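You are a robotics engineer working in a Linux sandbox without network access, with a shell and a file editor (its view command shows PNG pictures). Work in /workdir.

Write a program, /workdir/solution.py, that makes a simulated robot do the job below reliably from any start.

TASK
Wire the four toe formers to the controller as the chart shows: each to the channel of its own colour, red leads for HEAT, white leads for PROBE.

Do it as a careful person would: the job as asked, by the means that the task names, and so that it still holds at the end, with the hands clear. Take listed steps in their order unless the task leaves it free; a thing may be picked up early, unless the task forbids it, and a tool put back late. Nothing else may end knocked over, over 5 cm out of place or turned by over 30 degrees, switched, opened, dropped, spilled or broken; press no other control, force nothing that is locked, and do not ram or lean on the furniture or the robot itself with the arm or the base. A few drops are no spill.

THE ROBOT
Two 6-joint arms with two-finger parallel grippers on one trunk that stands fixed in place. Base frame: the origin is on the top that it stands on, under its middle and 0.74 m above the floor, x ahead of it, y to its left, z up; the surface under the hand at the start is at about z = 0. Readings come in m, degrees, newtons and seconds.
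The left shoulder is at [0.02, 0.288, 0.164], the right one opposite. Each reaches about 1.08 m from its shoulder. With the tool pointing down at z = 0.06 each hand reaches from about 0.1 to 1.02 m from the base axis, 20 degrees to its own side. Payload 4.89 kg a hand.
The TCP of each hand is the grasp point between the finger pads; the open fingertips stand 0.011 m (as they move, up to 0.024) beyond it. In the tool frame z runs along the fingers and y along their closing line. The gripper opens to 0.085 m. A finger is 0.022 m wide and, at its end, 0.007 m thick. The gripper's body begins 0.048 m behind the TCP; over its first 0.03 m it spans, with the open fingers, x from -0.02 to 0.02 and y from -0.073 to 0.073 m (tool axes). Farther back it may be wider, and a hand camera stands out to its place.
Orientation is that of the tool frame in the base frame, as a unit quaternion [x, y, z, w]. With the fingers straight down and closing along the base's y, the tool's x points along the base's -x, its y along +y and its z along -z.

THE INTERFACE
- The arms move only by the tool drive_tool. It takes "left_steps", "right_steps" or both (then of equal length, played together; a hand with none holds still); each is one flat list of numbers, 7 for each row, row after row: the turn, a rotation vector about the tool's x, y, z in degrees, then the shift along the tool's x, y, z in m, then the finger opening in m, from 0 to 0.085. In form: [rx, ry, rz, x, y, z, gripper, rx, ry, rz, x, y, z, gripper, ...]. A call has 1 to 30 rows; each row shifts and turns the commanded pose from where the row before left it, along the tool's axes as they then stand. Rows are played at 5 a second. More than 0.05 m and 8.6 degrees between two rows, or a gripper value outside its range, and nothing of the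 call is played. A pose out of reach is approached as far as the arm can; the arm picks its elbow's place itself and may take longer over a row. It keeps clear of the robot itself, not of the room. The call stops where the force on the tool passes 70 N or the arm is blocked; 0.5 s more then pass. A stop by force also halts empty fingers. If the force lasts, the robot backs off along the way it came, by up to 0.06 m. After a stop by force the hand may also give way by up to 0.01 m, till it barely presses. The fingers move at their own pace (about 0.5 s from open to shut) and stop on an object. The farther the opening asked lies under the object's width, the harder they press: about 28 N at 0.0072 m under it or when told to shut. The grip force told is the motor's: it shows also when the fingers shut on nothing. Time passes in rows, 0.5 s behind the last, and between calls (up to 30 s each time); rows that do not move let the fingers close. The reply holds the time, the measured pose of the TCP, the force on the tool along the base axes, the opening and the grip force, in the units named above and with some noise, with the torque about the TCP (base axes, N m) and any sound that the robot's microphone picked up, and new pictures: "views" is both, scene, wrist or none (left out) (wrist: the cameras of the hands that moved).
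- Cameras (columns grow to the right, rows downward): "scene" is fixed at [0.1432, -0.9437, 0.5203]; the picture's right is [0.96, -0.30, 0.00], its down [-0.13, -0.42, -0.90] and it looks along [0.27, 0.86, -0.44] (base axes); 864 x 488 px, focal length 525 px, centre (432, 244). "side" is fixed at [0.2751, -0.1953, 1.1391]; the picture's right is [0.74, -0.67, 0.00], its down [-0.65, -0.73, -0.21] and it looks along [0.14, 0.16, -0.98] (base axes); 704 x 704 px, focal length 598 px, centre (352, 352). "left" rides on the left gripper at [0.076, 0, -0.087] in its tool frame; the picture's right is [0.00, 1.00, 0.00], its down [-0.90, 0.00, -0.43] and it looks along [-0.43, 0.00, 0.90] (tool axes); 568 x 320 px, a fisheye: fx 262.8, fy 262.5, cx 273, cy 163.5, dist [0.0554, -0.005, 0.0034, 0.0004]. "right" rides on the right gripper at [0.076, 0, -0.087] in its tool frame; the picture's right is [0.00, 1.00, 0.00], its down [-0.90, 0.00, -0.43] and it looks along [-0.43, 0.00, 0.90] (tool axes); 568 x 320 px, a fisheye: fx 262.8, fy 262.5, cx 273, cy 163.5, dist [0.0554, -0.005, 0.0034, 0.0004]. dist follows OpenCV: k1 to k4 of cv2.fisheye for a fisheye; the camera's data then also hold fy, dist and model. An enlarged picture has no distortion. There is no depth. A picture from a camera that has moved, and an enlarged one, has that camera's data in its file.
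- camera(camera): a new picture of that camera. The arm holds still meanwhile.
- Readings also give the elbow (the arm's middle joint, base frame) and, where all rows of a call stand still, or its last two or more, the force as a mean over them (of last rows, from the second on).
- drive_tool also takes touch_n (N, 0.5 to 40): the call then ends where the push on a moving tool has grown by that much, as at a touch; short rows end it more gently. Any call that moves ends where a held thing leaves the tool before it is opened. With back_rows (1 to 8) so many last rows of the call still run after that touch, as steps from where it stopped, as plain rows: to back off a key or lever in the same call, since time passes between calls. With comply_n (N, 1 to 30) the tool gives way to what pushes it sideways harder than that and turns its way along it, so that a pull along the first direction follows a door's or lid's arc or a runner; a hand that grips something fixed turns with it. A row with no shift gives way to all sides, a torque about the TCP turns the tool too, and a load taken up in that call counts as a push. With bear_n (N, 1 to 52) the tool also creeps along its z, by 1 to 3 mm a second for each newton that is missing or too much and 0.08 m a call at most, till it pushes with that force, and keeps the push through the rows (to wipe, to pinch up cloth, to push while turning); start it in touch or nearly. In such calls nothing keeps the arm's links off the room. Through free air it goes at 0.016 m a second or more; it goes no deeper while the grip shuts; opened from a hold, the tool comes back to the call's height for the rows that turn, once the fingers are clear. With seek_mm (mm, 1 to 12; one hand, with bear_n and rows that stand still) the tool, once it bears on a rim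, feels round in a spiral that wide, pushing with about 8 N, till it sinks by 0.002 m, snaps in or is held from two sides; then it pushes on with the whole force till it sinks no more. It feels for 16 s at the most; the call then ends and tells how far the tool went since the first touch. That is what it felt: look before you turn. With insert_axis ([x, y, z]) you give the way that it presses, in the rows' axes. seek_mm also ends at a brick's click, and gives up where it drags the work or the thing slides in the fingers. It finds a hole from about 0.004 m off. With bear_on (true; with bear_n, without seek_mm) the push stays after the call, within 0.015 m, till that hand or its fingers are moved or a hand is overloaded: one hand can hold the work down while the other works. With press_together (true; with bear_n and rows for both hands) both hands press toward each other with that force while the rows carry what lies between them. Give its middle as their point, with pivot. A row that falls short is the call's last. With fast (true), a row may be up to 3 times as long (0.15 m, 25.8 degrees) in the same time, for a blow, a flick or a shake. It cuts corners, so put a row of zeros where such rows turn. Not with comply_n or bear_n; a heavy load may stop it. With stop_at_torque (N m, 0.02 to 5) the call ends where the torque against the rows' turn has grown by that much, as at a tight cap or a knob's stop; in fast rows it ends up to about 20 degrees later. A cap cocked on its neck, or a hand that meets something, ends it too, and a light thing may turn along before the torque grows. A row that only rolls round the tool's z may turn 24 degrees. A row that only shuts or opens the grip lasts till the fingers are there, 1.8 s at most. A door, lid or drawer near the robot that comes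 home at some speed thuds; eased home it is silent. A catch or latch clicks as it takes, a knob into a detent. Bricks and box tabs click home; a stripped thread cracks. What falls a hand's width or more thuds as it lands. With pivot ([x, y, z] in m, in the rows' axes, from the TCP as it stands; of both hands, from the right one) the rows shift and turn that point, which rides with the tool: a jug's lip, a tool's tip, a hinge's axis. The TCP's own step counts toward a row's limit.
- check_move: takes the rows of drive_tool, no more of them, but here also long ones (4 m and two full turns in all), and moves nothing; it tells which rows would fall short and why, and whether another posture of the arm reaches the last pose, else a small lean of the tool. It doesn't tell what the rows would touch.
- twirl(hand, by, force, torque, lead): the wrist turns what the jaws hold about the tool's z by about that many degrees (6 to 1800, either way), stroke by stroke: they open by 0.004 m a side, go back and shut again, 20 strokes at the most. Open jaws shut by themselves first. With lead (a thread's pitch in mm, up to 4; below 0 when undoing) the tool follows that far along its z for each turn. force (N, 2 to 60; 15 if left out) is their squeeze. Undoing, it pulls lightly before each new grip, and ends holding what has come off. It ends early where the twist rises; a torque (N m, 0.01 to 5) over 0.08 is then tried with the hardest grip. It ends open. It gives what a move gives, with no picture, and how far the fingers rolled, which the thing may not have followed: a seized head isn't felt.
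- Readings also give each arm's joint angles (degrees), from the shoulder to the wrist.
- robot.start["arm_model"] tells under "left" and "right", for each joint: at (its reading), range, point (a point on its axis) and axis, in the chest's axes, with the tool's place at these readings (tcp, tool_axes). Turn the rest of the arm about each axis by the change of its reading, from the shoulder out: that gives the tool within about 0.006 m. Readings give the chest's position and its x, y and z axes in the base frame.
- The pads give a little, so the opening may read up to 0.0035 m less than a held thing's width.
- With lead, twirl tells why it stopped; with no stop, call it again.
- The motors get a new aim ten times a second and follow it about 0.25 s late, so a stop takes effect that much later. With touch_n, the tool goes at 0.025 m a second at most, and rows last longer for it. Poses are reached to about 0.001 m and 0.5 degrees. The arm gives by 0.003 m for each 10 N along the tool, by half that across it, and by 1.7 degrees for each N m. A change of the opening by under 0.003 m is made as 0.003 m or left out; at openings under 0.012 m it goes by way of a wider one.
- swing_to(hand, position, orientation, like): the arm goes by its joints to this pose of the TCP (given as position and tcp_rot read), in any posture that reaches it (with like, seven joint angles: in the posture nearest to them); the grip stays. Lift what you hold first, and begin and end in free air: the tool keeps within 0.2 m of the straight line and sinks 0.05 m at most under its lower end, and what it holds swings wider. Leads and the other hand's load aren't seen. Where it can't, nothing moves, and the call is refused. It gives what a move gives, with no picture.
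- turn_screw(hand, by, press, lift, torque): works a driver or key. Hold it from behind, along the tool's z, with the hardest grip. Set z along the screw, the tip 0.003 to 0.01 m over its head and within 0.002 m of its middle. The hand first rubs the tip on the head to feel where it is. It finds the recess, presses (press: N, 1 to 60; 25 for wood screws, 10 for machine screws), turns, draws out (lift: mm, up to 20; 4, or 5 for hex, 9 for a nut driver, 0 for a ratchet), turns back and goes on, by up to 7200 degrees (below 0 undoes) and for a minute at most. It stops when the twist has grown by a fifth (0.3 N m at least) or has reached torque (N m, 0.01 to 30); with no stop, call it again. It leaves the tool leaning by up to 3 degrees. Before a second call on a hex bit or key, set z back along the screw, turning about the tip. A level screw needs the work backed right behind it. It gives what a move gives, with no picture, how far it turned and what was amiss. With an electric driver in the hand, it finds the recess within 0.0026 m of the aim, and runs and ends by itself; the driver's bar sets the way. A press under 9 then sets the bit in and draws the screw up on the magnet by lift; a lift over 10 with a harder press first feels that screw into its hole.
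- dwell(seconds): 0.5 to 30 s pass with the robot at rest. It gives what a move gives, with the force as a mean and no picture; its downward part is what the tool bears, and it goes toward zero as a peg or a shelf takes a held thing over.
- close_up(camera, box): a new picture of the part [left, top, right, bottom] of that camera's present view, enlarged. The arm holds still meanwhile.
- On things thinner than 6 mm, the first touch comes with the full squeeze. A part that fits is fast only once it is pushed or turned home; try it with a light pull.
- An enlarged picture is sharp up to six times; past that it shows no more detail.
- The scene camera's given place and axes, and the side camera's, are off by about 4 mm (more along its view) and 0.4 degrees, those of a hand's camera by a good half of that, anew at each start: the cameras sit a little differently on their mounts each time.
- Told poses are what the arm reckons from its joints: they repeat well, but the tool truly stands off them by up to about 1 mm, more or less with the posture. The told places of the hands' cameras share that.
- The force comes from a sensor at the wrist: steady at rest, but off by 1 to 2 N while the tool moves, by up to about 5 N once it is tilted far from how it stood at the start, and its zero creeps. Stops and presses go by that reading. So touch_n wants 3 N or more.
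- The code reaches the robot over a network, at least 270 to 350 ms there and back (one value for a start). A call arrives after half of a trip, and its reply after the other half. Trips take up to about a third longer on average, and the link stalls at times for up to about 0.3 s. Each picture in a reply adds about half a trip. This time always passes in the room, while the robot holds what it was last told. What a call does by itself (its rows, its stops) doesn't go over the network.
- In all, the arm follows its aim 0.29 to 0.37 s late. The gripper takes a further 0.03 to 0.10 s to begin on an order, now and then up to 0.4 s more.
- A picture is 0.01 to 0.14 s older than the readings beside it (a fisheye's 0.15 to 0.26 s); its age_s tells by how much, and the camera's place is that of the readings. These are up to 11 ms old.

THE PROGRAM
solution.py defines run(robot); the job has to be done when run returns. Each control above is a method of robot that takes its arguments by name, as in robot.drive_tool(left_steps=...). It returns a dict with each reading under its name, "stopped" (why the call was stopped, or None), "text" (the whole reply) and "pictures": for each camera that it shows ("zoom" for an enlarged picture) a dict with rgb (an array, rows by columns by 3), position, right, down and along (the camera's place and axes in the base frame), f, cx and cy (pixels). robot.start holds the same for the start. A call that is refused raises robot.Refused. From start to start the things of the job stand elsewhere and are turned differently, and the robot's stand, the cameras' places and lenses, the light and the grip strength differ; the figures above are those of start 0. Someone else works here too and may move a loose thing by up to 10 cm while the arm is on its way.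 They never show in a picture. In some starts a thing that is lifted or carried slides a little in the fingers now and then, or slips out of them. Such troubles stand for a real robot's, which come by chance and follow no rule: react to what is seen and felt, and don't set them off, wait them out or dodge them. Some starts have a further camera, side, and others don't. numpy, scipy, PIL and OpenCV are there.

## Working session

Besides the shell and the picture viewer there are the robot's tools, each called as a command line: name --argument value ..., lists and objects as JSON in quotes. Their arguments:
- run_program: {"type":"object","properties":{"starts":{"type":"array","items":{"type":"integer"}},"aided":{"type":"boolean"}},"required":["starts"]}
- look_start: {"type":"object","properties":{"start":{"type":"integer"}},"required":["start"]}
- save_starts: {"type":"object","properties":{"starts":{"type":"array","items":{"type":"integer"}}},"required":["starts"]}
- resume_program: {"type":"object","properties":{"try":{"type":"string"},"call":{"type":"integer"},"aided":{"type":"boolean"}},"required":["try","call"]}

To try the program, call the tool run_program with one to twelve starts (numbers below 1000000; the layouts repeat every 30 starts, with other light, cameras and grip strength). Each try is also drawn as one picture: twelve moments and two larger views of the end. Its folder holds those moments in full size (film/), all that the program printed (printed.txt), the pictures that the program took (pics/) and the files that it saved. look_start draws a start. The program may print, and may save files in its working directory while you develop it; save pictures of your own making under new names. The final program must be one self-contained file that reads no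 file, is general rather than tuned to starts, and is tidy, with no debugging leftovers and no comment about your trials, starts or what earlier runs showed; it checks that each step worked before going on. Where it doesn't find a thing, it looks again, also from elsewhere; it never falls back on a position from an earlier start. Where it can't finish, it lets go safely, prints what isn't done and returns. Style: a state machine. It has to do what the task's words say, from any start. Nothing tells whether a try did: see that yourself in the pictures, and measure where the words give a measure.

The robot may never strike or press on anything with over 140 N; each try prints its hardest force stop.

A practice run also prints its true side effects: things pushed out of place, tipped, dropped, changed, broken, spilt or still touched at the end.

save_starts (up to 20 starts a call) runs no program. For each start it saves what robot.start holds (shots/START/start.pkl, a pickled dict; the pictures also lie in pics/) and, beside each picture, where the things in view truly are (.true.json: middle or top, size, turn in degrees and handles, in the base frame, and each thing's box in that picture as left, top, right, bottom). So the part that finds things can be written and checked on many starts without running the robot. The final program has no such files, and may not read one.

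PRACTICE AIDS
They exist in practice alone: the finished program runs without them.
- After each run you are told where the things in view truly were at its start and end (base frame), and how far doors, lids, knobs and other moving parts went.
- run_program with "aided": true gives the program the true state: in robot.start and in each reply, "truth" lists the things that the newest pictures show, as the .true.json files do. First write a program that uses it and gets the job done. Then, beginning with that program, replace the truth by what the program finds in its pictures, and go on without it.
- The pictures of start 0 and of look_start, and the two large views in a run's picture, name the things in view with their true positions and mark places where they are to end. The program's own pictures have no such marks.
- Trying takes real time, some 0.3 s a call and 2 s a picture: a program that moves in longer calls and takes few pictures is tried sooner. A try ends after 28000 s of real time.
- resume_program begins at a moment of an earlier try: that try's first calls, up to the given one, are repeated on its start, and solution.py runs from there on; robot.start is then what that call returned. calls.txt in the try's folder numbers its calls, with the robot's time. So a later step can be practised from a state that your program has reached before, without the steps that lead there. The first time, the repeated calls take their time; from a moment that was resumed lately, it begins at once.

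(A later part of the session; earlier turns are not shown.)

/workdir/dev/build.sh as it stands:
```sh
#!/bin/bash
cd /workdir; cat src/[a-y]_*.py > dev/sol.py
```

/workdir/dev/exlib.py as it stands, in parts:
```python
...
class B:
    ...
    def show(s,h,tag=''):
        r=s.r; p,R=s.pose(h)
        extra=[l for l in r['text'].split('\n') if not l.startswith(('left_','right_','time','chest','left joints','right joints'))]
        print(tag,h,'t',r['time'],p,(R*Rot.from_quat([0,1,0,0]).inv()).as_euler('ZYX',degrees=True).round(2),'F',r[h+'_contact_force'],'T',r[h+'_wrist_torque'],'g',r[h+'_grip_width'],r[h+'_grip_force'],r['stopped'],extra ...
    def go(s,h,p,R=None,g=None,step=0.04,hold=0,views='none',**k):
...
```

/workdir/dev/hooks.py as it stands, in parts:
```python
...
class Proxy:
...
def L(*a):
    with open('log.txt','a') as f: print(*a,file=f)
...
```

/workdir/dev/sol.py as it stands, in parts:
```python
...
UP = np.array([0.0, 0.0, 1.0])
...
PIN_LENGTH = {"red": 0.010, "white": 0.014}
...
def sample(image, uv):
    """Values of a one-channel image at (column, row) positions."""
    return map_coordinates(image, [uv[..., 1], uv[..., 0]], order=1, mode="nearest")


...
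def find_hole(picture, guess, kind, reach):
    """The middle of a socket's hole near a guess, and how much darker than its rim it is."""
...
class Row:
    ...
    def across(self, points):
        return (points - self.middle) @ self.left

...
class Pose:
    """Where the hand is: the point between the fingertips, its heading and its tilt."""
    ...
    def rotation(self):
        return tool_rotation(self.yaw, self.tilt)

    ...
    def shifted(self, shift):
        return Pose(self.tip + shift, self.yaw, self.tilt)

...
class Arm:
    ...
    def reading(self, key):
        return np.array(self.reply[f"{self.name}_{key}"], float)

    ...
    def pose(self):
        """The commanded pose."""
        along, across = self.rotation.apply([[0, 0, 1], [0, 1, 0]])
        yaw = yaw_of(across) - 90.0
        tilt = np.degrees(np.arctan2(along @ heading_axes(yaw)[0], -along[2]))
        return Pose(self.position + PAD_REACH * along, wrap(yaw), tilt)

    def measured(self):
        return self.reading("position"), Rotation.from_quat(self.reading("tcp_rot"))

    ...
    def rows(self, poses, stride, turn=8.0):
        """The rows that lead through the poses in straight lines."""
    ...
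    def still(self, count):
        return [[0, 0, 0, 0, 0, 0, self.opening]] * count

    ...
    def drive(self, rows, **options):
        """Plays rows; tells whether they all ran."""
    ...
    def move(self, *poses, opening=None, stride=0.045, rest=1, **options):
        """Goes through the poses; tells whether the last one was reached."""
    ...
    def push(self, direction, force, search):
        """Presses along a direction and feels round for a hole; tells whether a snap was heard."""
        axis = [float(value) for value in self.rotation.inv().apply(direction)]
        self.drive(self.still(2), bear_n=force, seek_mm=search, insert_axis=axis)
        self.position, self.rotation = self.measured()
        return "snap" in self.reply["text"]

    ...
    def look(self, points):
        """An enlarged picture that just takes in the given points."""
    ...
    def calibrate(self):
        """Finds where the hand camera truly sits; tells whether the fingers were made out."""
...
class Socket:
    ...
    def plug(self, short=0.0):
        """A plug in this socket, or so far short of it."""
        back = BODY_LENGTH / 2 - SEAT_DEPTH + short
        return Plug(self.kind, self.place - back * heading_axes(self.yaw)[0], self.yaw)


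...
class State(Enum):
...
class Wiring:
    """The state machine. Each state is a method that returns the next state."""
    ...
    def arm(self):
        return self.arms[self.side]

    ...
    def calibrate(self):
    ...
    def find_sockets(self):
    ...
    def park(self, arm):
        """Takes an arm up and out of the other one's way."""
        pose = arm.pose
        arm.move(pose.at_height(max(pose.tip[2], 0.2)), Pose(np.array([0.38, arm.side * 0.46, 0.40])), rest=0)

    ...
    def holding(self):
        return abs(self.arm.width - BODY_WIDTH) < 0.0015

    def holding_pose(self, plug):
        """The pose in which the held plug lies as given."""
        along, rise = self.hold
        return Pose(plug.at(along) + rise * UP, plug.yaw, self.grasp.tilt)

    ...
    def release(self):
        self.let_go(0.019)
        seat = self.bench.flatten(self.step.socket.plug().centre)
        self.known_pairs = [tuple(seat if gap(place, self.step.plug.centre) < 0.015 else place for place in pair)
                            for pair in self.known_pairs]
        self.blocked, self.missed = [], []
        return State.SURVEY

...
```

View /workdir/v/a.png

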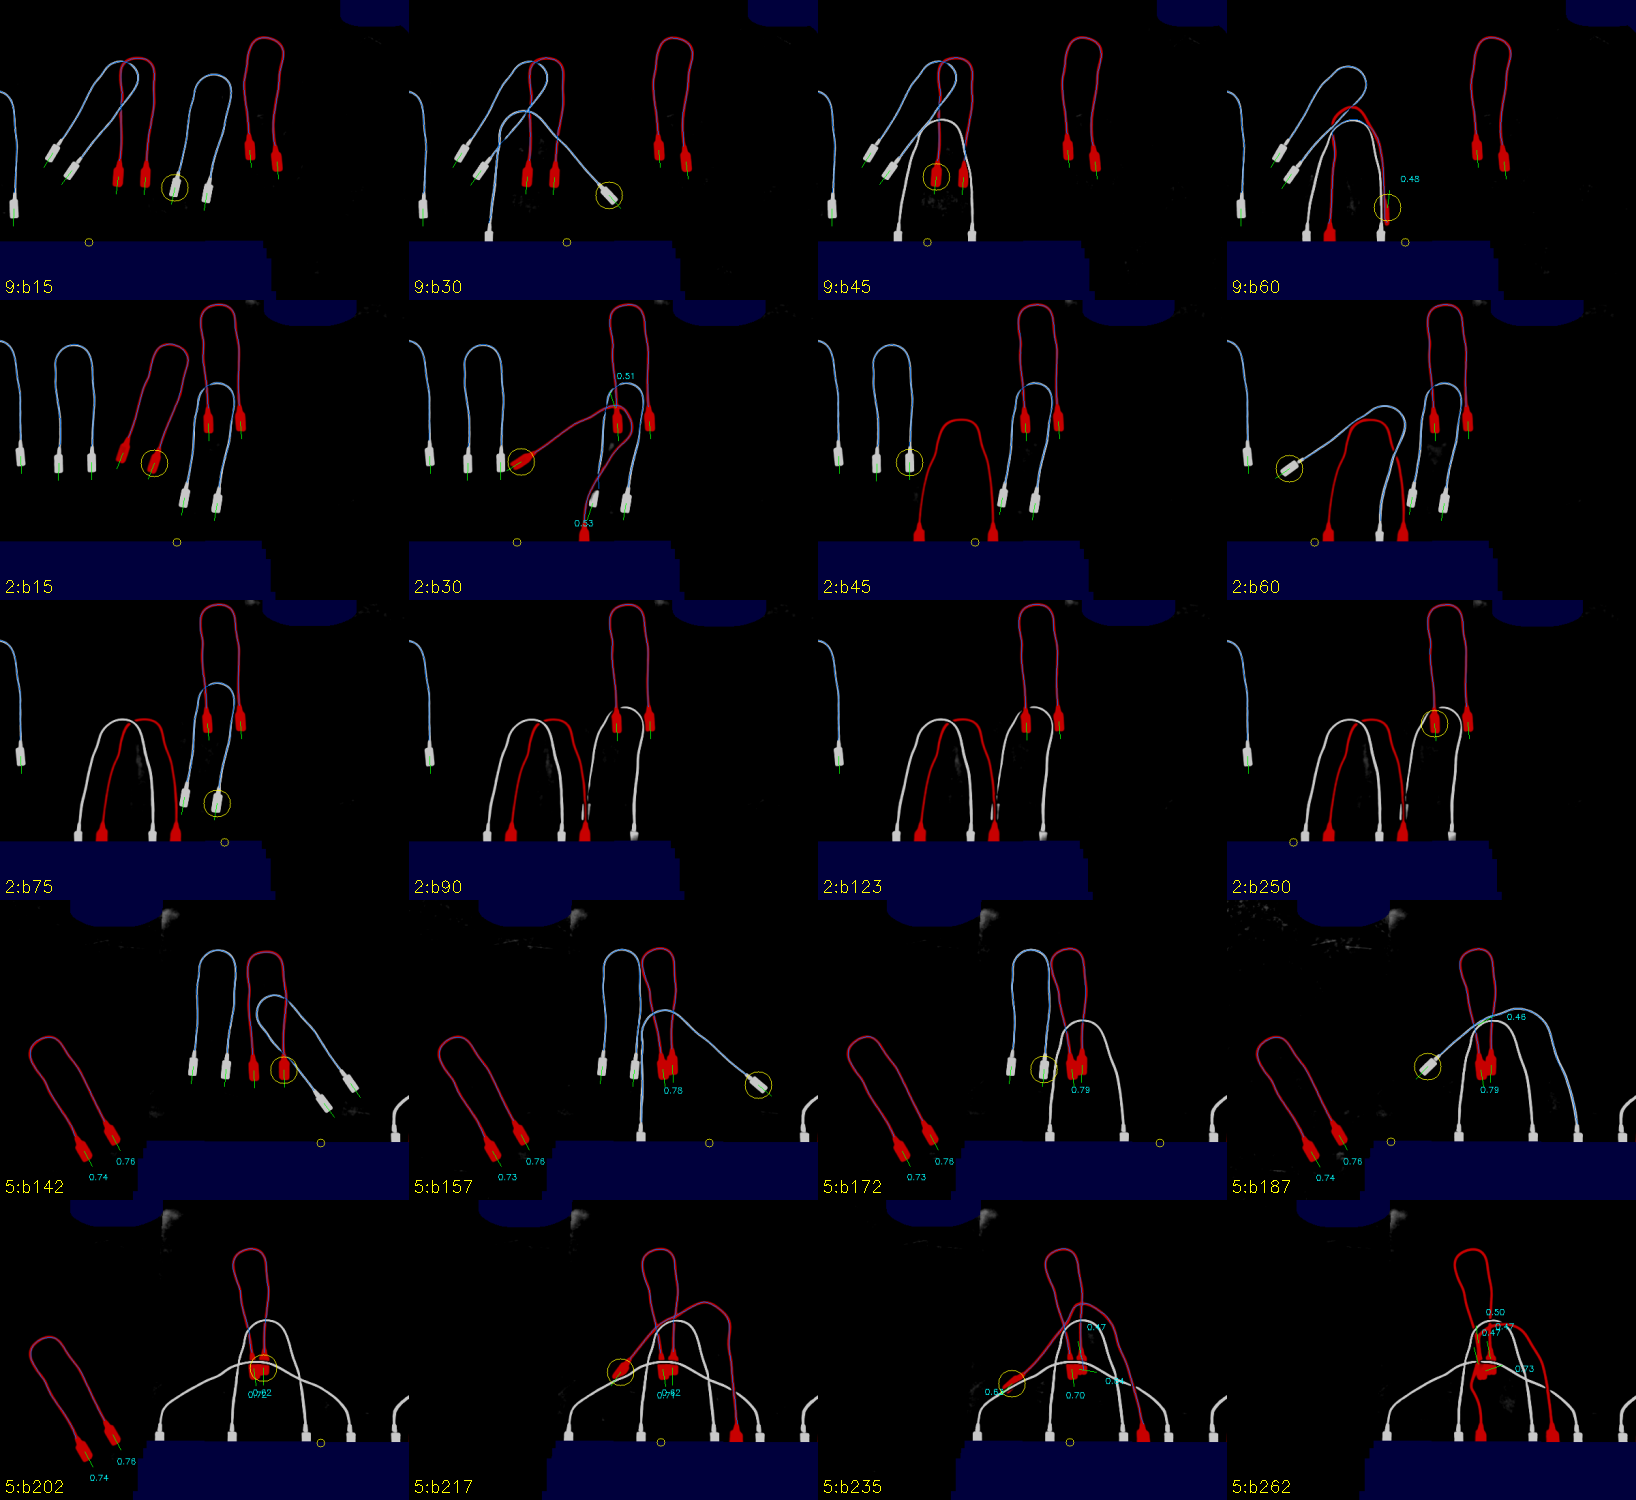

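```bash
cd /workdir; cat > dev/e_ins2.py <<'EOF'

def run(robot):
    import random
    P=Proxy(robot); W=Wiring(P)
    W.calibrate(); W.find_sockets()
    for side in (1,-1):
        W.side=side; arm=W.arm; row=W.row
        for rep in range(2):
            state=State.SURVEY; n=0
            while state is not State.INSERT and n<12:
                state=getattr(W,state.name.lower())(); n+=1
            if state is not State.INSERT: break
            s=W.step.socket
            pic=arm.look([s.place+0.016*UP,s.place-0.08*row.ahead]); pl,c=find_hole(pic,s.place,s.kind,0.005)
            if c>0.4: s.place=pl
            seat=W.holding_pose(s.plug()); former=abs(row.across(s.place))>0.14
            def turned(p,pivot,dt,dy):
                q=Pose(p.tip,p.yaw+dy,p.tilt+dt); R=q.rotation*p.rotation.inv(); q.tip=pivot+R.apply(p.tip-pivot); return q
            trials=[(0,0,26),(0,0,20),(4,0,26),(8,0,26),(0,4,26),(0,-7,26)]+([(-3,0,26),(-6,0,26),(-10,0,26)] if former else [(-2,0,26),(12,0,26)])
            trials=random.sample(trials,5)+[(0,0,36)]
            for dt,dy,F in trials:
                ready=turned(W.holding_pose(s.plug(PIN_LENGTH[s.kind]+0.006)),s.place-0.004*row.ahead,dt,dy)
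                arm.move(ready,stride=0.01,rest=1)
                def rep_(tag):
                    mouth=turned(Pose(arm.tip,ready.yaw,ready.tilt),s.place,-dt,-dy)
                    L('>>',s.kind,'F' if former else 'C','dt',dt,'dy',dy,'F',F,tag,'snap' in arm.reply['text'],'short',(mouth.tip-seat.tip)*1e3,'T',arm.reading('wrist_torque')*100,'t%.0f'%P.t,(arm.reply['stopped'] or '')[:0])
                    return 'snap' in arm.reply['text']
                arm.push(row.ahead,F,7.0); ok=rep_('seek')
                axis=[float(v) for v in arm.rotation.inv().apply(row.ahead)]
                if not ok:
                    try:
                        arm.drive(arm.still(8),bear_n=38,insert_axis=axis); arm.position,arm.rotation=arm.measured(); ok=rep_('hard')
                        if not ok and (dt or dy):
                            p=arm.pose
                            arm.drive(arm.rows([turned(p,s.place,-dt,-dy)],0.001,1.5)+arm.still(2),bear_n=30,insert_axis=axis); arm.position,arm.rotation=arm.measured(); dt=dy=0; ready=arm.pose; ok=rep_('rock')
                    except robot.Refused as e: L('>> refused',e)
                if (dt,dy,F)==(0,0,36) and ok: break
                p=arm.pose
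                arm.move(p.shifted(-0.012*row.ahead),stride=0.001,rest=0,touch_n=40.0) if False else None
                for k in range(3 if ok else 0):
                    arm.move(arm.pose.shifted(-0.0015*row.ahead),rest=2)
                    if 'pop' in arm.reply['text']: break
                arm.move(arm.pose.shifted(-0.018*row.ahead),stride=0.006,rest=0)
                if not W.holding(): L('>> lost'); break
            s.pushed_home=s.filled=True; W.release()
        W.park(arm)
    L('END')
EOF
dev/build.sh; cat dev/sol.py dev/hooks.py dev/e_ins2.py > solution.py; python3 -c "import solution"
```

```text
(no output)
```

run_program --starts '[0,17,3]'

```text
start 0: the program ran to its end; ended at 598 s after 196 calls; force stops 3, the hardest at 70 N; side effects: none; picture: runs/011_start0/film.png
truly, at the start (base frame, m): red heater lead middle [0.305, 0.253, 0.003]; red heater plug middle [0.399, 0.302, 0.007], turned -75.0 degrees; red heater plug middle [0.411, 0.256, 0.007], turned -75.0 degrees; white probe lead middle [0.215, -0.269, 0.003]; white probe plug middle [0.322, -0.286, 0.007], turned -112.0 degrees; white probe plug middle [0.304, -0.331, 0.007], turned -112.0 degrees; red heater lead middle [0.249, 0.1, 0.003]; red heater plug middle [0.355, 0.114, 0.007], turned -95.0 degrees; red heater plug middle [0.35, 0.066, 0.007], turned -96.0 degrees; white probe lead middle [0.265, -0.15, 0.003]; white probe plug middle [0.356, -0.091, 0.007], turned -70.0 degrees; white probe plug middle [0.372, -0.137, 0.007], turned -70.0 degrees; red heater lead middle [0.299, -0.476, 0.003]; red heater plug middle [0.391, -0.423, 0.007], turned -73.0 degrees; red heater plug middle [0.405, -0.468, 0.007], turned -73.0 degrees;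 white probe lead middle [0.248, 0.175, 0.003]
truly, at the end (base frame, m): red heater lead middle [0.305, 0.253, 0.003]; red heater plug middle [0.399, 0.302, 0.007], turned -75.0 degrees; red heater plug middle [0.411, 0.256, 0.007], turned -75.0 degrees; white probe lead middle [0.217, -0.265, 0.003]; white probe plug middle [0.33, -0.266, 0.007], turned -104.0 degrees; white probe plug middle [0.304, -0.331, 0.007], turned -112.0 degrees; red heater lead middle [0.35, 0.066, 0.01]; red heater plug middle [0.447, 0.129, 0.007], turned -72.0 degrees; red heater plug middle [0.455, 0.028, 0.034], turned -90.0 degrees; white probe lead middle [0.265, -0.15, 0.003]; white probe plug middle [0.356, -0.091, 0.007], turned -70.0 degrees; white probe plug middle [0.372, -0.137, 0.007], turned -70.0 degrees; red heater lead middle [0.299, -0.476, 0.003]; red heater plug middle [0.391, -0.423, 0.007], turned -73.0 degrees; red heater plug middle [0.405, -0.468, 0.007], turned -73.0 degrees; white probe lead middle [0.248, 0.175, 0.003]

start 17: the program ran to its end; ended at 494 s after 194 calls; force stops 0; side effects: none; picture: runs/011_start17/film.png
truly, at the start (base frame, m): red heater lead middle [0.35, 0.331, 0.003]; red heater plug middle [0.454, 0.356, 0.007], turned -90.0 degrees; red heater plug middle [0.454, 0.308, 0.007], turned -90.0 degrees; white probe lead middle [0.236, -0.326, 0.003]; white probe plug middle [0.341, -0.3, 0.007], turned -89.0 degrees; white probe plug middle [0.342, -0.348, 0.007], turned -89.0 degrees; red heater lead middle [0.308, 0.129, 0.004]; red heater plug middle [0.409, 0.096, 0.007], turned -121.0 degrees; red heater plug middle [0.384, 0.055, 0.007], turned -121.0 degrees; white probe lead middle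 [0.257, -0.118, 0.003]; white probe plug middle [0.365, -0.111, 0.007], turned -97.0 degrees; white probe plug middle [0.357, -0.158, 0.007], turned -100.0 degrees; red heater lead middle [0.317, -0.426, 0.003]; red heater plug middle [0.415, -0.466, 0.007], turned -125.0 degrees; red heater plug middle [0.388, -0.506, 0.007], turned -125.0 degrees; white probe lead middle [0.272, 0.114, 0.019]
truly, at the end (base frame, m): red heater lead middle [0.35, 0.331, 0.003]; red heater plug middle [0.454, 0.356, 0.007], turned -90.0 degrees; red heater plug middle [0.454, 0.308, 0.007], turned -90.0 degrees; white probe lead middle [0.236, -0.326, 0.003]; white probe plug middle [0.341, -0.3, 0.007], turned -89.0 degrees; white probe plug middle [0.342, -0.348, 0.007], turned -89.0 degrees; red heater lead middle [0.355, 0.085, 0.018]; red heater plug middle [0.456, 0.13, 0.034], turned -90.0 degrees; red heater plug middle [0.456, 0.028, 0.034], turned -90.0 degrees; white probe lead middle [0.257, -0.118, 0.003]; white probe plug middle [0.365, -0.111, 0.007], turned -97.0 degrees; white probe plug middle [0.357, -0.158, 0.007], turned -100.0 degrees; red heater lead middle [0.317, -0.426, 0.003]; red heater plug middle [0.415, -0.466, 0.007], turned -125.0 degrees; red heater plug middle [0.388, -0.506, 0.007], turned -125.0 degrees; white probe lead middle [0.286, 0.099, 0.019]

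start 3: the program ran to its end; ended at 532 s after 188 calls; force stops 0; side effects: none; picture: runs/011_start3/film.png
truly, at the start (base frame, m): red heater lead middle [0.273, 0.403, 0.003]; red heater plug middle [0.377, 0.426, 0.007], turned -91.0 degrees; red heater plug middle [0.377, 0.378, 0.007], turned -91.0 degrees; white probe lead middle [0.317, -0.267, 0.003]; white probe plug middle [0.416, -0.223, 0.007], turned -79.0 degrees; white probe plug middle [0.425, -0.27, 0.007], turned -79.0 degrees; red heater lead middle [0.207, 0.096, 0.003]; red heater plug middle [0.31, 0.123, 0.007], turned -89.0 degrees; red heater plug middle [0.311, 0.075, 0.007], turned -89.0 degrees; white probe lead middle [0.287, 0.002, 0.003]; white probe plug middle [0.395, -0.004, 0.007], turned -106.0 degrees; white probe plug middle [0.382, -0.05, 0.007], turned -106.0 degrees; red heater lead middle [0.387, -0.363, 0.003]; red heater plug middle [0.494, -0.366, 0.007], turned -105.0 degrees; red heater plug middle [0.481, -0.412, 0.007], turned -105.0 degrees; white probe lead middle [0.256, 0.231, 0.003]
truly, at the end (base frame, m): red heater lead middle [0.273, 0.403, 0.003]; red heater plug middle [0.377, 0.426, 0.007], turned -91.0 degrees; red heater plug middle [0.377, 0.378, 0.007], turned -91.0 degrees; white probe lead middle [0.317, -0.267, 0.003]; white probe plug middle [0.416, -0.223, 0.007], turned -79.0 degrees; white probe plug middle [0.425, -0.27, 0.007], turned -79.0 degrees; red heater lead middle [0.355, 0.182, 0.017]; red heater plug middle [0.455, 0.23, 0.034], turned -90.0 degrees; red heater plug middle [0.456, 0.128, 0.034], turned -90.0 degrees; white probe lead middle [0.287, 0.002, 0.003]; white probe plug middle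 [0.395, -0.004, 0.007], turned -106.0 degrees; white probe plug middle [0.382, -0.05, 0.007], turned -106.0 degrees; red heater lead middle [0.387, -0.363, 0.003]; red heater plug middle [0.494, -0.366, 0.007], turned -105.0 degrees; red heater plug middle [0.481, -0.412, 0.007], turned -105.0 degrees; white probe lead middle [0.256, 0.231, 0.003]
```

```bash
cd /workdir; for s in 0 17 3; do echo == $s; grep '^>>' runs/011_start$s/log.txt | sed 's/  */ /g; s/>> //' ; done; grep -B2 pop runs/011_start3/log.txt | head -12 | cut -c1-120
```

```text
== 0
red C dt 4 dy 0 F 26 seek True short [ 1.8 -0.4 -0.1] T [-2. 3. -3.] t50 
red C dt 0 dy 0 F 26 seek True short [ 2.5 -0.4 -0.5] T [ 8. -3. 0.] t64 
red C dt 0 dy 4 F 26 seek True short [ 2.5 -0.9 -0.9] T [ 2. -11. -5.] t76 
red C dt -2 dy 0 F 26 seek False short [-1.1 -0.8 -1.1] T [ 2. 17. 0.] t102 
red C dt -2 dy 0 F 26 hard True short [ 6.9 -0.7 -1.2] T [ 1. 61. -16.] t104 
red C dt 0 dy -7 F 26 seek False short [2. 0.4 0.6] T [-5. -6. 6.] t120 
red C dt 0 dy -7 F 26 hard False short [2.6 0.2 0.4] T [ -92. -184. 85.] t122 
red C dt 0 dy 0 F 26 rock False short [ 5.1 -0.4 0.3] T [-72. -83. 20.] t124 
red C dt 0 dy 0 F 36 seek True short [ 6.7 -0.3 0.2] T [ 1. -6. -2.] t134 
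red F dt 0 dy -7 F 26 seek False short [-4.5 -0.3 1.1] T [30. 16. 30.] t176 
red F dt 0 dy -7 F 26 hard True short [ 4.4 0.3 -1.2] T [20. 44. 36.] t178 
red F dt 0 dy 4 F 26 seek True short [ 4.8 -0.4 -1.2] T [-4. -8. -7.] t195 
red F dt 8 dy 0 F 26 seek False short [-1.5 -0.6 -3.6] T [25. 8. 28.] t222 
red F dt 8 dy 0 F 26 hard False short [ 4.1 -0.5 -7.8] T [ 8. 42. 23.] t225 
red F dt 0 dy 0 F 26 rock False short [ 5.8 -0.7 -8.6] T [20. 42. 14.] t227 
red F dt -3 dy 0 F 26 seek False short [ 2.8 -0.7 7.2] T [ 1. 11. 2.] t250 
red F dt -3 dy 0 F 26 hard False short [ 5.3 -0.9 5.6] T [ 5. 66. 12.] t252 
red F dt 0 dy 0 F 26 rock False short [ 5.8 -1. 5.6] T [17. 69. 9.] t254 
red F dt -10 dy 0 F 26 seek False short [ 3.3 -0.9 8.8] T [-4. 10. 2.] t277 
red F dt -10 dy 0 F 26 hard False short [ 4.7 -0.8 8.1] T [-4. 47. 6.] t280 
red F dt 0 dy 0 F 26 rock False short [ 5.8 -1. 7.7] T [ 9. 75. 6.] t282 
red F dt 0 dy 0 F 36 seek False short [ 5.8 -0.9 6.2] T [ 7. 22. 14.] t305 
red F dt 0 dy 0 F 36 hard False short [ 6. -0.9 6.6] T [18. 74. 20.] t308 
red C dt 12 dy 0 F 26 seek True short [0.6 0.3 0.7] T [ 2. -12. 3.] t348 
red C dt 0 dy 4 F 26 seek False short [-0.6 0.1 0.7] T [ -2. -16. -7.] t364 
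red C dt 0 dy 4 F 26 hard True short [ 2.9 0.1 -0.5] T [ 28. -43. -33.] t366 
red C dt 4 dy 0 F 26 seek True short [ 4. 0. -1.1] T [ 2. -8. -2.] t382 
red C dt -2 dy 0 F 26 seek True short [ 4.6 0.2 -1.8] T [ 0. -13. -2.] t396 
red C dt 8 dy 0 F 26 seek False short [-3.8 0.5 -1.5] T [18. 6. 19.] t422 
red C dt 8 dy 0 F 26 hard False short [ 4.4 0.1 -2.8] T [16. 38. 10.] t425 
red C dt 0 dy 0 F 26 rock False short [ 6. 0.6 -2.6] T [11. 28. 26.] t427 
red C dt 0 dy 0 F 36 seek False short [ 6. -0. -2.2] T [ -4. -11. 1.] t437 
red C dt 0 dy 0 F 36 hard False short [ 6. 0. -2.3] T [ 6. -7. -1.] t439 
red C dt 8 dy 0 F 26 seek False short [-5.1 0.5 -1.6] T [14. -7. 9.] t482 
red C dt 8 dy 0 F 26 hard False short [ 0.7 0.3 -2.8] T [ 9. 31. 5.] t484 
red C dt 0 dy 0 F 26 rock True short [ 6. 0.3 -3.1] T [ 0. 40. 6.] t487 
red C dt 0 dy 0 F 26 seek True short [ 6.2 -0.1 -1.6] T [ -3. -13. -3.] t504 
red C dt 12 dy 0 F 26 seek False short [-0.7 0.2 -2.9] T [ 13. -14. 5.] t526 
red C dt 12 dy 0 F 26 hard False short [ 4.3 0.4 -5.8] T [ 7. 30. -3.] t528 
red C dt 0 dy 0 F 26 rock False short [ 6.3 0.2 -5.6] T [ 4. 38. -3.] t532 
red C dt 0 dy 0 F 20 seek False short [ 6.4 -0.1 -5.6] T [ 3. -10. -2.] t544 
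red C dt 0 dy 0 F 20 hard False short [ 6.4 -0.1 -5.5] T [-1. 51. 3.] t547 
red C dt -2 dy 0 F 26 seek False short [ 6.3 0.1 -5.4] T [ 1. -9. 1.] t567 
red C dt -2 dy 0 F 26 hard False short [ 6.4 0.1 -5.6] T [17. 36. -3.] t570 
red C dt 0 dy 0 F 26 rock False short [ 6.1 0.1 -5.4] T [-11. 47. -6.] t571 
red C dt 0 dy 0 F 36 seek False short [ 6.1 0.1 -5. ] T [ 1. -3. -2.] t587 
red C dt 0 dy 0 F 36 hard False short [ 6.1 0.1 -5. ] T [ 2. -7. -1.] t589 
== 17
red F dt 0 dy 0 F 20 seek True short [-0.1 -0.2 -0. ] T [-7. 1. -1.] t52 
red F dt 8 dy 0 F 26 seek True short [-0. 0.1 0.7] T [-6. 0. 4.] t69 
red F dt -6 dy 0 F 26 seek False short [-4.4 0.2 2.8] T [-9. -7. 1.] t85 
red F dt -6 dy 0 F 26 hard False short [-0.7 -0.1 2.9] T [-5. 68. 1.] t87 
red F dt 0 dy 0 F 26 rock False short [0.3 0. 2.2] T [-1. 64. 3.] t90 
red F dt 0 dy 0 F 26 seek True short [ 4.1 -0.1 0.6] T [-4. -7. 1.] t99 
red F dt -3 dy 0 F 26 seek True short [ 4.1 -0.3 0.8] T [-3. -8. 0.] t112 
red F dt 0 dy 0 F 36 seek True short [ 6.5 -0.2 -0.7] T [-5. 0. 1.] t127 
red C dt 0 dy 0 F 26 seek True short [ 0.8 0.3 -0.1] T [-8. -4. 2.] t155 
red C dt 0 dy 4 F 26 seek True short [ 0.1 -0.4 0.7] T [-8. -1. -9.] t168 
red C dt 4 dy 0 F 26 seek True short [0.8 0.2 0.8] T [ 0. -4. 1.] t182 
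red C dt 12 dy 0 F 26 seek False short [-6.1 -0.3 -0.6] T [ -3. 9. -12.] t208 
red C dt 12 dy 0 F 26 hard False short [-2.4 0.1 -3.5] T [ 0. 52. -1.] t210 
red C dt 0 dy 0 F 26 rock True short [ 4.2 -0. -2.9] T [ -8. 46. -15.] t214 
red C dt 0 dy 0 F 20 seek True short [ 4.3 -0. -1.7] T [-15. 2. -2.] t231 
red C dt 0 dy 0 F 36 seek True short [ 5.8 -0. -2.4] T [-10. -40. -5.] t248 
red C dt 0 dy 0 F 20 seek True short [-0.4 0.3 0.8] T [ 1. -24. -2.] t280 
red C dt 8 dy 0 F 26 seek True short [-0.1 0.5 0.9] T [ 9. -2. -5.] t294 
red C dt 12 dy 0 F 26 seek False short [-6.6 0.3 -3.5] T [22. 9. 34.] t320 
red C dt 12 dy 0 F 26 hard False short [-3. 0.6 -6.8] T [16. 40. 32.] t323 
red C dt 0 dy 0 F 26 rock False short [-1.4 0.5 -7.1] T [22. 36. 20.] t326 
red C dt 0 dy 0 F 26 seek True short [ 3.6 0.2 -4.1] T [20. 5. -4.] t344 
red C dt 0 dy 4 F 26 seek False short [-0.5 -0.1 -3.9] T [19. -7. -2.] t364 
red C dt 0 dy 4 F 26 hard True short [ 3.5 -0. -4.1] T [ -8. -35. -40.] t367 
red C dt 0 dy 0 F 36 seek True short [ 4.6 0.4 -4.5] T [17. 2. -1.] t385 
red F dt 0 dy 0 F 26 seek True short [ 0.5 0.1 -0.2] T [11. 5. -4.] t413 
red F dt 0 dy 0 F 20 seek True short [ 0.8 -0.1 -0.2] T [16. -4. -4.] t426 
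red F dt 8 dy 0 F 26 seek True short [0.9 0.2 0.5] T [ 0. -12. 1.] t444 
red F dt -3 dy 0 F 26 seek False short [-3.1 0.4 1.9] T [ 15. -13. -2.] t459 
red F dt -3 dy 0 F 26 hard False short [0.2 0.3 1.3] T [10. 58. -6.] t461 
red F dt 0 dy 0 F 26 rock False short [2.3 0.3 0.7] T [ 4. 44. -8.] t463 
red F dt 4 dy 0 F 26 seek True short [ 4.8 0.1 -0.7] T [19. 0. -1.] t472 
red F dt 0 dy 0 F 36 seek True short [ 5.9 0.1 -1.1] T [ 11. -12. -4.] t487 
== 3
red F dt 0 dy 0 F 26 seek True short [ 0.8 -0.1 0.5] T [-10. -15. -3.] t54 
red F dt -6 dy 0 F 26 seek False short [-3.9 -0.5 1.1] T [ 1. -1. 1.] t70 
red F dt -6 dy 0 F 26 hard False short [-3.6 -0.6 1.8] T [-4. 57. 0.] t73 
red F dt 0 dy 0 F 26 rock False short [-0.3 -0.5 0.9] T [-2. 27. 0.] t75 
red F dt 0 dy 0 F 20 seek True short [ 1. -0.1 0.1] T [ -6. -11. -1.] t84 
red F dt 0 dy 4 F 26 seek False short [-2.9 -0.6 2.2] T [ -4. -12. -4.] t100 
red F dt 0 dy 4 F 26 hard False short [-2.7 -0.6 2.5] T [-1. 46. 3.] t102 
red F dt 0 dy 0 F 26 rock False short [-2.7 -0.1 2.7] T [ 5. 30. 11.] t104 
red F dt -3 dy 0 F 26 seek False short [-3.2 -0.4 2.8] T [-3. -9. -1.] t115 
red F dt -3 dy 0 F 26 hard False short [-3.3 -0.4 3.2] T [ 2. 58. 4.] t118 
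red F dt 0 dy 0 F 26 rock False short [-3.1 -0.4 3. ] T [-2. 47. 1.] t120 
red F dt 0 dy 0 F 36 seek True short [0.5 0. 1. ] T [ -4. -10. 3.] t129 
red C dt 0 dy 0 F 26 seek True short [1. 0.4 1.1] T [-5. -4. 6.] t164 
red C dt 0 dy -7 F 26 seek False short [-4.3 0.3 2.2] T [29. 1. 38.] t191 
red C dt 0 dy -7 F 26 hard False short [-3.4 0.3 2.9] T [29. 53. 28.] t193 
red C dt 0 dy 0 F 26 rock False short [-2.7 -0. 2.5] T [21. 50. 29.] t196 
red C dt 12 dy 0 F 26 seek False short [-5.4 -0.1 -1.4] T [ 13. -45. 14.] t218 
red C dt 12 dy 0 F 26 hard False short [-4.6 0. -5.4] T [ 3. 5. 22.] t221 
red C dt 0 dy 0 F 26 rock False short [-3. -0.1 -5. ] T [-1. 1. 7.] t224 
red C dt -2 dy 0 F 26 seek True short [ 2. 0.3 -3. ] T [-10. -5. -3.] t237 
red C dt 4 dy 0 F 26 seek False short [-3.7 0.2 -4.8] T [-5. 2. -2.] t258 
red C dt 4 dy 0 F 26 hard False short [-2. 0.5 -4. ] T [-2. 34. 2.] t261 
red C dt 0 dy 0 F 26 rock True short [ 2. 0.5 -4.2] T [ 1. 23. 6.] t263 
red C dt 0 dy 0 F 36 seek True short [ 2.1 0.4 -3.2] T [-11. 5. -4.] t286 
red C dt -2 dy 0 F 26 seek False short [-2.5 -0.2 2.1] T [ 0. -3. 1.] t322 
red C dt -2 dy 0 F 26 hard False short [-2.4 -0.1 2.9] T [-19. 64. -8.] t325 
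red C dt 0 dy 0 F 26 rock False short [-2.4 -0.2 2.9] T [-10. 51. -6.] t327 
red C dt 4 dy 0 F 26 seek True short [ 1.5 -0.3 0.4] T [ -1. -10. -2.] t336 
red C dt 0 dy 0 F 20 seek True short [ 1. -0.1 0.6] T [ 0. -10. -3.] t350 
red C dt 0 dy 0 F 26 seek True short [ 1.1 -0.3 0.9] T [ -9. -11. -7.] t364 
red C dt 0 dy 4 F 26 seek False short [-2.7 -0.4 2.5] T [ 2. -7. -4.] t380 
red C dt 0 dy 4 F 26 hard False short [-2.9 -0.6 3. ] T [-10. 56. -6.] t383 
red C dt 0 dy 0 F 26 rock False short [-2.5 -0.4 2.8] T [ 3. 45. 4.] t385 
red C dt 0 dy 0 F 36 seek True short [ 0.6 -0.1 1.2] T [ 2. -16. -5.] t394 
red F dt 0 dy -7 F 26 seek False short [-2.6 0.1 1.8] T [-10. -2. 1.] t432 
red F dt 0 dy -7 F 26 hard False short [-2.3 0. 2.4] T [-11. 59. -15.] t435 
red F dt 0 dy 0 F 26 rock False short [-1.6 -0.4 1.9] T [-21. 44. -12.] t438 
red F dt 0 dy 0 F 26 seek True short [ 1.1 -0.1 0.6] T [-10. -6. -3.] t446 
red F dt -6 dy 0 F 26 seek False short [-3.9 0.1 -0.1] T [-24. 1. -27.] t473 
red F dt -6 dy 0 F 26 hard False short [-2.2 -0.1 0.5] T [-35. 62. -22.] t476 
red F dt 0 dy 0 F 26 rock True short [ 1.5 -0.1 -0.2] T [-18. 38. -24.] t478 
red F dt -3 dy 0 F 26 seek False short [-3.1 -0.4 2.1] T [-2. -7. -1.] t495 
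red F dt -3 dy 0 F 26 hard False short [-3. -0.2 2.9] T [-17. 58. -4.] t498 
red F dt 0 dy 0 F 26 rock False short [-2.6 -0.4 2.7] T [-3. 51. -4.] t500 
red F dt 0 dy 4 F 26 seek False short [-2.3 -0.6 2.1] T [-5. -1. -5.] t510 
red F dt 0 dy 4 F 26 hard False short [-2.1 -0.5 2.5] T [-4. 54. -6.] t513 
red F dt 0 dy 0 F 26 rock False short [-1.9 0. 2.3] T [ 6. 39. 0.] t515 
red F dt 0 dy 0 F 36 seek True short [1. 0. 0.8] T [ 4. -9. -5.] t524 
   #27 l n3  tip[453.9 229.8  33. ] F[ 6.1 -1.1 -1.9] w14.0 
   #28 l n3  tip[452.7 229.8  32.9] F[ 9.7 -1.1 -2.5] w14.0 
   #29 l n4  tip[431.5 229.6  32.9] F[-0.2  0.3  0.4] w14.0  pop
--
   #38 l n3  tip[454.1 229.7  32.7] F[ 6.  0. -1.] w14.0 
   #39 l n3  tip[452.8 229.7  32.8] F[ 8.7 -0.4 -2.3] w14.0 
   #40 l n4  tip[431.  229.7  32.9] F[-0.2  0.3 -0.1] w14.0  pop
--
   #69 l n3  tip[453.5 128.   32.9] F[ 7.1 -0.4 -1.2] w14.0 
   #70 l n3  tip[452.2 127.9  32.9] F[10.3 -0.1 -1.5] w14.0 
   #71 l n4  tip[431.5 127.8  32.9] F[0.1 0.4 0.5] w14.0  pop
--
```

```bash
cd /workdir; for s in 0 2 3 5 9 17; do echo == $s; awk '/^  -> /{name=$2" "$3" "$4} /touch tip/{tz=$0; sub(/.*tip\[/,"",tz); sub(/\].*/,"",tz); split(tz,a," "); z0=a[3]} /seek_/{ if ($0 !~ /snap/ || prev) { s=$0; sub(/.*tip/,"",s); sub(/ F\[.*\] w/," w",s); print "  ",$1,name,"graspz",z0,substr(s,1,90)}; prev=($0 !~ /snap/) }' runs/010_start$s/log.txt | sed 's/  */ /g' | head -12; done; for s in 0 2 3 5 9 17; do awk '/^  -> /{name=$3} /touch tip/{tz=$0; sub(/.*tip\[/,"",tz); sub(/\].*/,"",tz); split(tz,a," "); z0=a[3]} /seek_.*snap/{s=$0; sub(/.*tip\[/,"",s); sub(/\].*/,"",s); split(s,b," "); printf "%s%.1f ",substr(name,1,1),b[3]-z0-28}' runs/010_start$s/log.txt; echo; done
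```

```text
== 0
 #100 green PROBE 2nd graspz 3.9 [451. 199.9 32. ] w14.0 row 2 (left hand): it sank and bears again, or is held from two 
 #103 green PROBE 2nd graspz 3.9 [453. 200. 31.7] w14.0 row 2 (left hand): it sank and bears again, or is held from two 
 #197 purple PROBE 2nd graspz 4.8 [ 453.2 -289.9 32.7] w14.0 row 2 (right hand): it sank and bears again, or is held from 
 #200 purple PROBE 2nd graspz 4.8 [ 457.6 -289.9 32.4] w14.0 row 2 (right hand): it sank and bears again, or is held from 
== 2
 #438 blue PROBE 1st graspz 4.4 [ 452.8 -290.2 32.2] w14.0 row 2 (right hand): it sank and bears again, or is held from 
 #441 blue PROBE 1st graspz 4.4 [ 450.3 -290. 33. ] w14.0 row 2 (right hand): it sank and bears again, or is held from 
 #459 blue HEAT 1st graspz 5.4 [454.5 3.8 33.4] w14.0 row 2 (right hand): it sank and bears again, or is held from two
 #487 blue HEAT 2nd graspz 4.3 [ 451.2 -260. 33.7] w14.0 row 2 (right hand): it sank and bears again, or is held from 
 #490 blue HEAT 2nd graspz 4.3 [ 453.5 -260.1 32.5] w14.0 row 2 (right hand): it sank and bears again, or is held from 
 #539 blue PROBE 1st graspz 4.1 [ 452.9 -290.1 32. ] w14.0 row 2 (right hand): it sank and bears again, or is held from 
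 #542 blue PROBE 1st graspz 4.1 [ 450.8 -289.9 32.5] w14.0 row 2 (right hand): it sank and bears again, or is held from 
 #673 blue PROBE 1st graspz 3.6 [ 450.3 -290.1 31.8] w14.0 row 2 (right hand): it sank and bears again, or is held from 
 #676 blue PROBE 1st graspz 3.6 [ 449.6 -290.2 32.3] w14.0 row 2 (right hand): it sank and bears again, or is held from 
== 3
 #100 green PROBE 2nd graspz 4.5 [452.5 299.8 32.4] w14.0 row 2 (left hand): it sank and bears again, or is held from two 
 #103 green PROBE 2nd graspz 4.5 [453.8 299.7 32.5] w14.0 row 2 (left hand): it sank and bears again, or is held from two 
== 5
 #25 yellow HEAT 1st graspz 4.4 [449.1 181. 31.8] w14.0 the left tool went since the first touch: [0.0026, 0.0002, 0.00
 #28 yellow HEAT 1st graspz 4.4 [454. 180.3 32.3] w14.0 row 2 (left hand): it sank and bears again, or is held from two 
== 9
 #140 green PROBE 1st graspz 4.3 [450.5 200.5 32.2] w14.0 row 2 (left hand): it sank and bears again, or is held from two 
 #143 green PROBE 1st graspz 4.3 [454.5 200.4 31.9] w14.0 row 2 (left hand): it sank and bears again, or is held from two 
 #207 purple HEAT 1st graspz 4.7 [ 447.6 -157.2 32.9] w14.0 the right tool went since the first touch: [0.0036, 0.0, 0.0
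 #210 purple HEAT 1st graspz 4.7 [ 451.3 -158.2 34.3] w14.0 row 2 (right hand): it sank and bears again, or is held from 
 #270 blue PROBE 1st graspz 4.2 [ 449.7 -125.7 32.9] w14.0 row 2 (right hand): it sank and bears again, or is held from 
 #273 blue PROBE 1st graspz 4.2 [ 452.4 -125.7 32.3] w14.0 row 2 (right hand): it sank and bears again, or is held from 
 #291 blue PROBE 1st graspz 4.4 [ 453.7 -126. 32. ] w14.0 row 2 (right hand): it sank and bears again, or is held from 
== 17
 #100 green HEAT 2nd graspz 4.2 [446.6 231. 34.1] w14.0 the left tool went since the first touch: [0.0029, -0.0003, 0.0
 #103 green HEAT 2nd graspz 4.2 [447.7 230. 33.5] w14.0 the left tool went since the first touch: [0.004, -0.0004, 0.00
 #121 green HEAT 2nd graspz 4. [446.3 230.6 35.8] w14.0 the left tool went since the first touch: [0.0044, 0.0015, 0.00
 #124 green HEAT 2nd graspz 4. [446.9 230.9 35.9] w14.0 row 2 (left hand): it sank and bears again, or is held from two 
 #142 green HEAT 2nd graspz 3.9 [452.6 230.3 31.9] w14.0 row 2 (left hand): it sank and bears again, or is held from two 
 #172 green PROBE 2nd graspz 5. [447.1 -63.7 33.9] w14.0 row 2 (left hand): it sank and bears again, or is held from two 
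 #175 green PROBE 2nd graspz 5. [448.5 -63.7 32.9] w14.0 row 2 (left hand): it sank and bears again, or is held from two 
 #193 green PROBE 2nd graspz 4. [447.5 -64.1 32.3] w14.0 row 2 (left hand): it sank and bears again, or is held from two 
 #196 green PROBE 2nd graspz 4. [448. -63.7 31.5] w14.0 row 2 (left hand): it sank and bears again, or is held from two 
 #214 green PROBE 2nd graspz 5.6 [444.1 -63.2 35. ] w14.0 the left tool went since the first touch: [0.0037, 0.0018, 0.00
 #217 green PROBE 2nd graspz 5.6 [445.7 -63.4 36.5] w14.0 row 2 (left hand): it sank and bears again, or is held from two 
 #235 green PROBE 2nd graspz 4.4 [444.6 -63.6 35.2] w14.0 row 2 (left hand): it sank and bears again, or is held from two 
H0.3 H-0.4 P-0.2 P-0.6 P-0.3 P-0.2 H0.0 H0.1 H0.2 H-0.1 P-1.2 P-0.4 P-0.3 P-0.5 H-0.0 H-1.1 
H0.3 H0.5 P-0.2 P0.1 P0.1 H0.0 H0.5 H0.7 H-0.0 P0.4 P0.0 H0.0 H0.2 
H0.4 H0.2 P0.1 P0.2 P-0.1 P0.0 H0.8 H1.4 H0.3 H0.3 P-0.2 P0.5 P-0.1 P0.1 H0.7 H0.0 
H-0.1 H0.5 P0.1 P-0.1 P0.5 P0.0 H0.5 H1.2 P0.0 P0.1 P-0.4 P0.2 H0.5 H0.3 
P-0.1 P0.1 H0.3 P-0.4 P-0.5 H-0.1 H0.6 H1.6 H-0.3 P-0.1 P-0.3 P-0.4 H0.1 H-0.3 
H0.3 H0.4 P-0.1 P0.3 H0.2 H0.0 P-0.1 H0.3 H-0.1 P-0.1 P-0.9 H0.1 H0.3 
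```

```bash
cd /workdir; python3 dev/sh.py -s 330 -c 5 010:17:b75,z81,b111,z118,b147,b162,z169,b183,z190,z34
```

```text
(no output)
```

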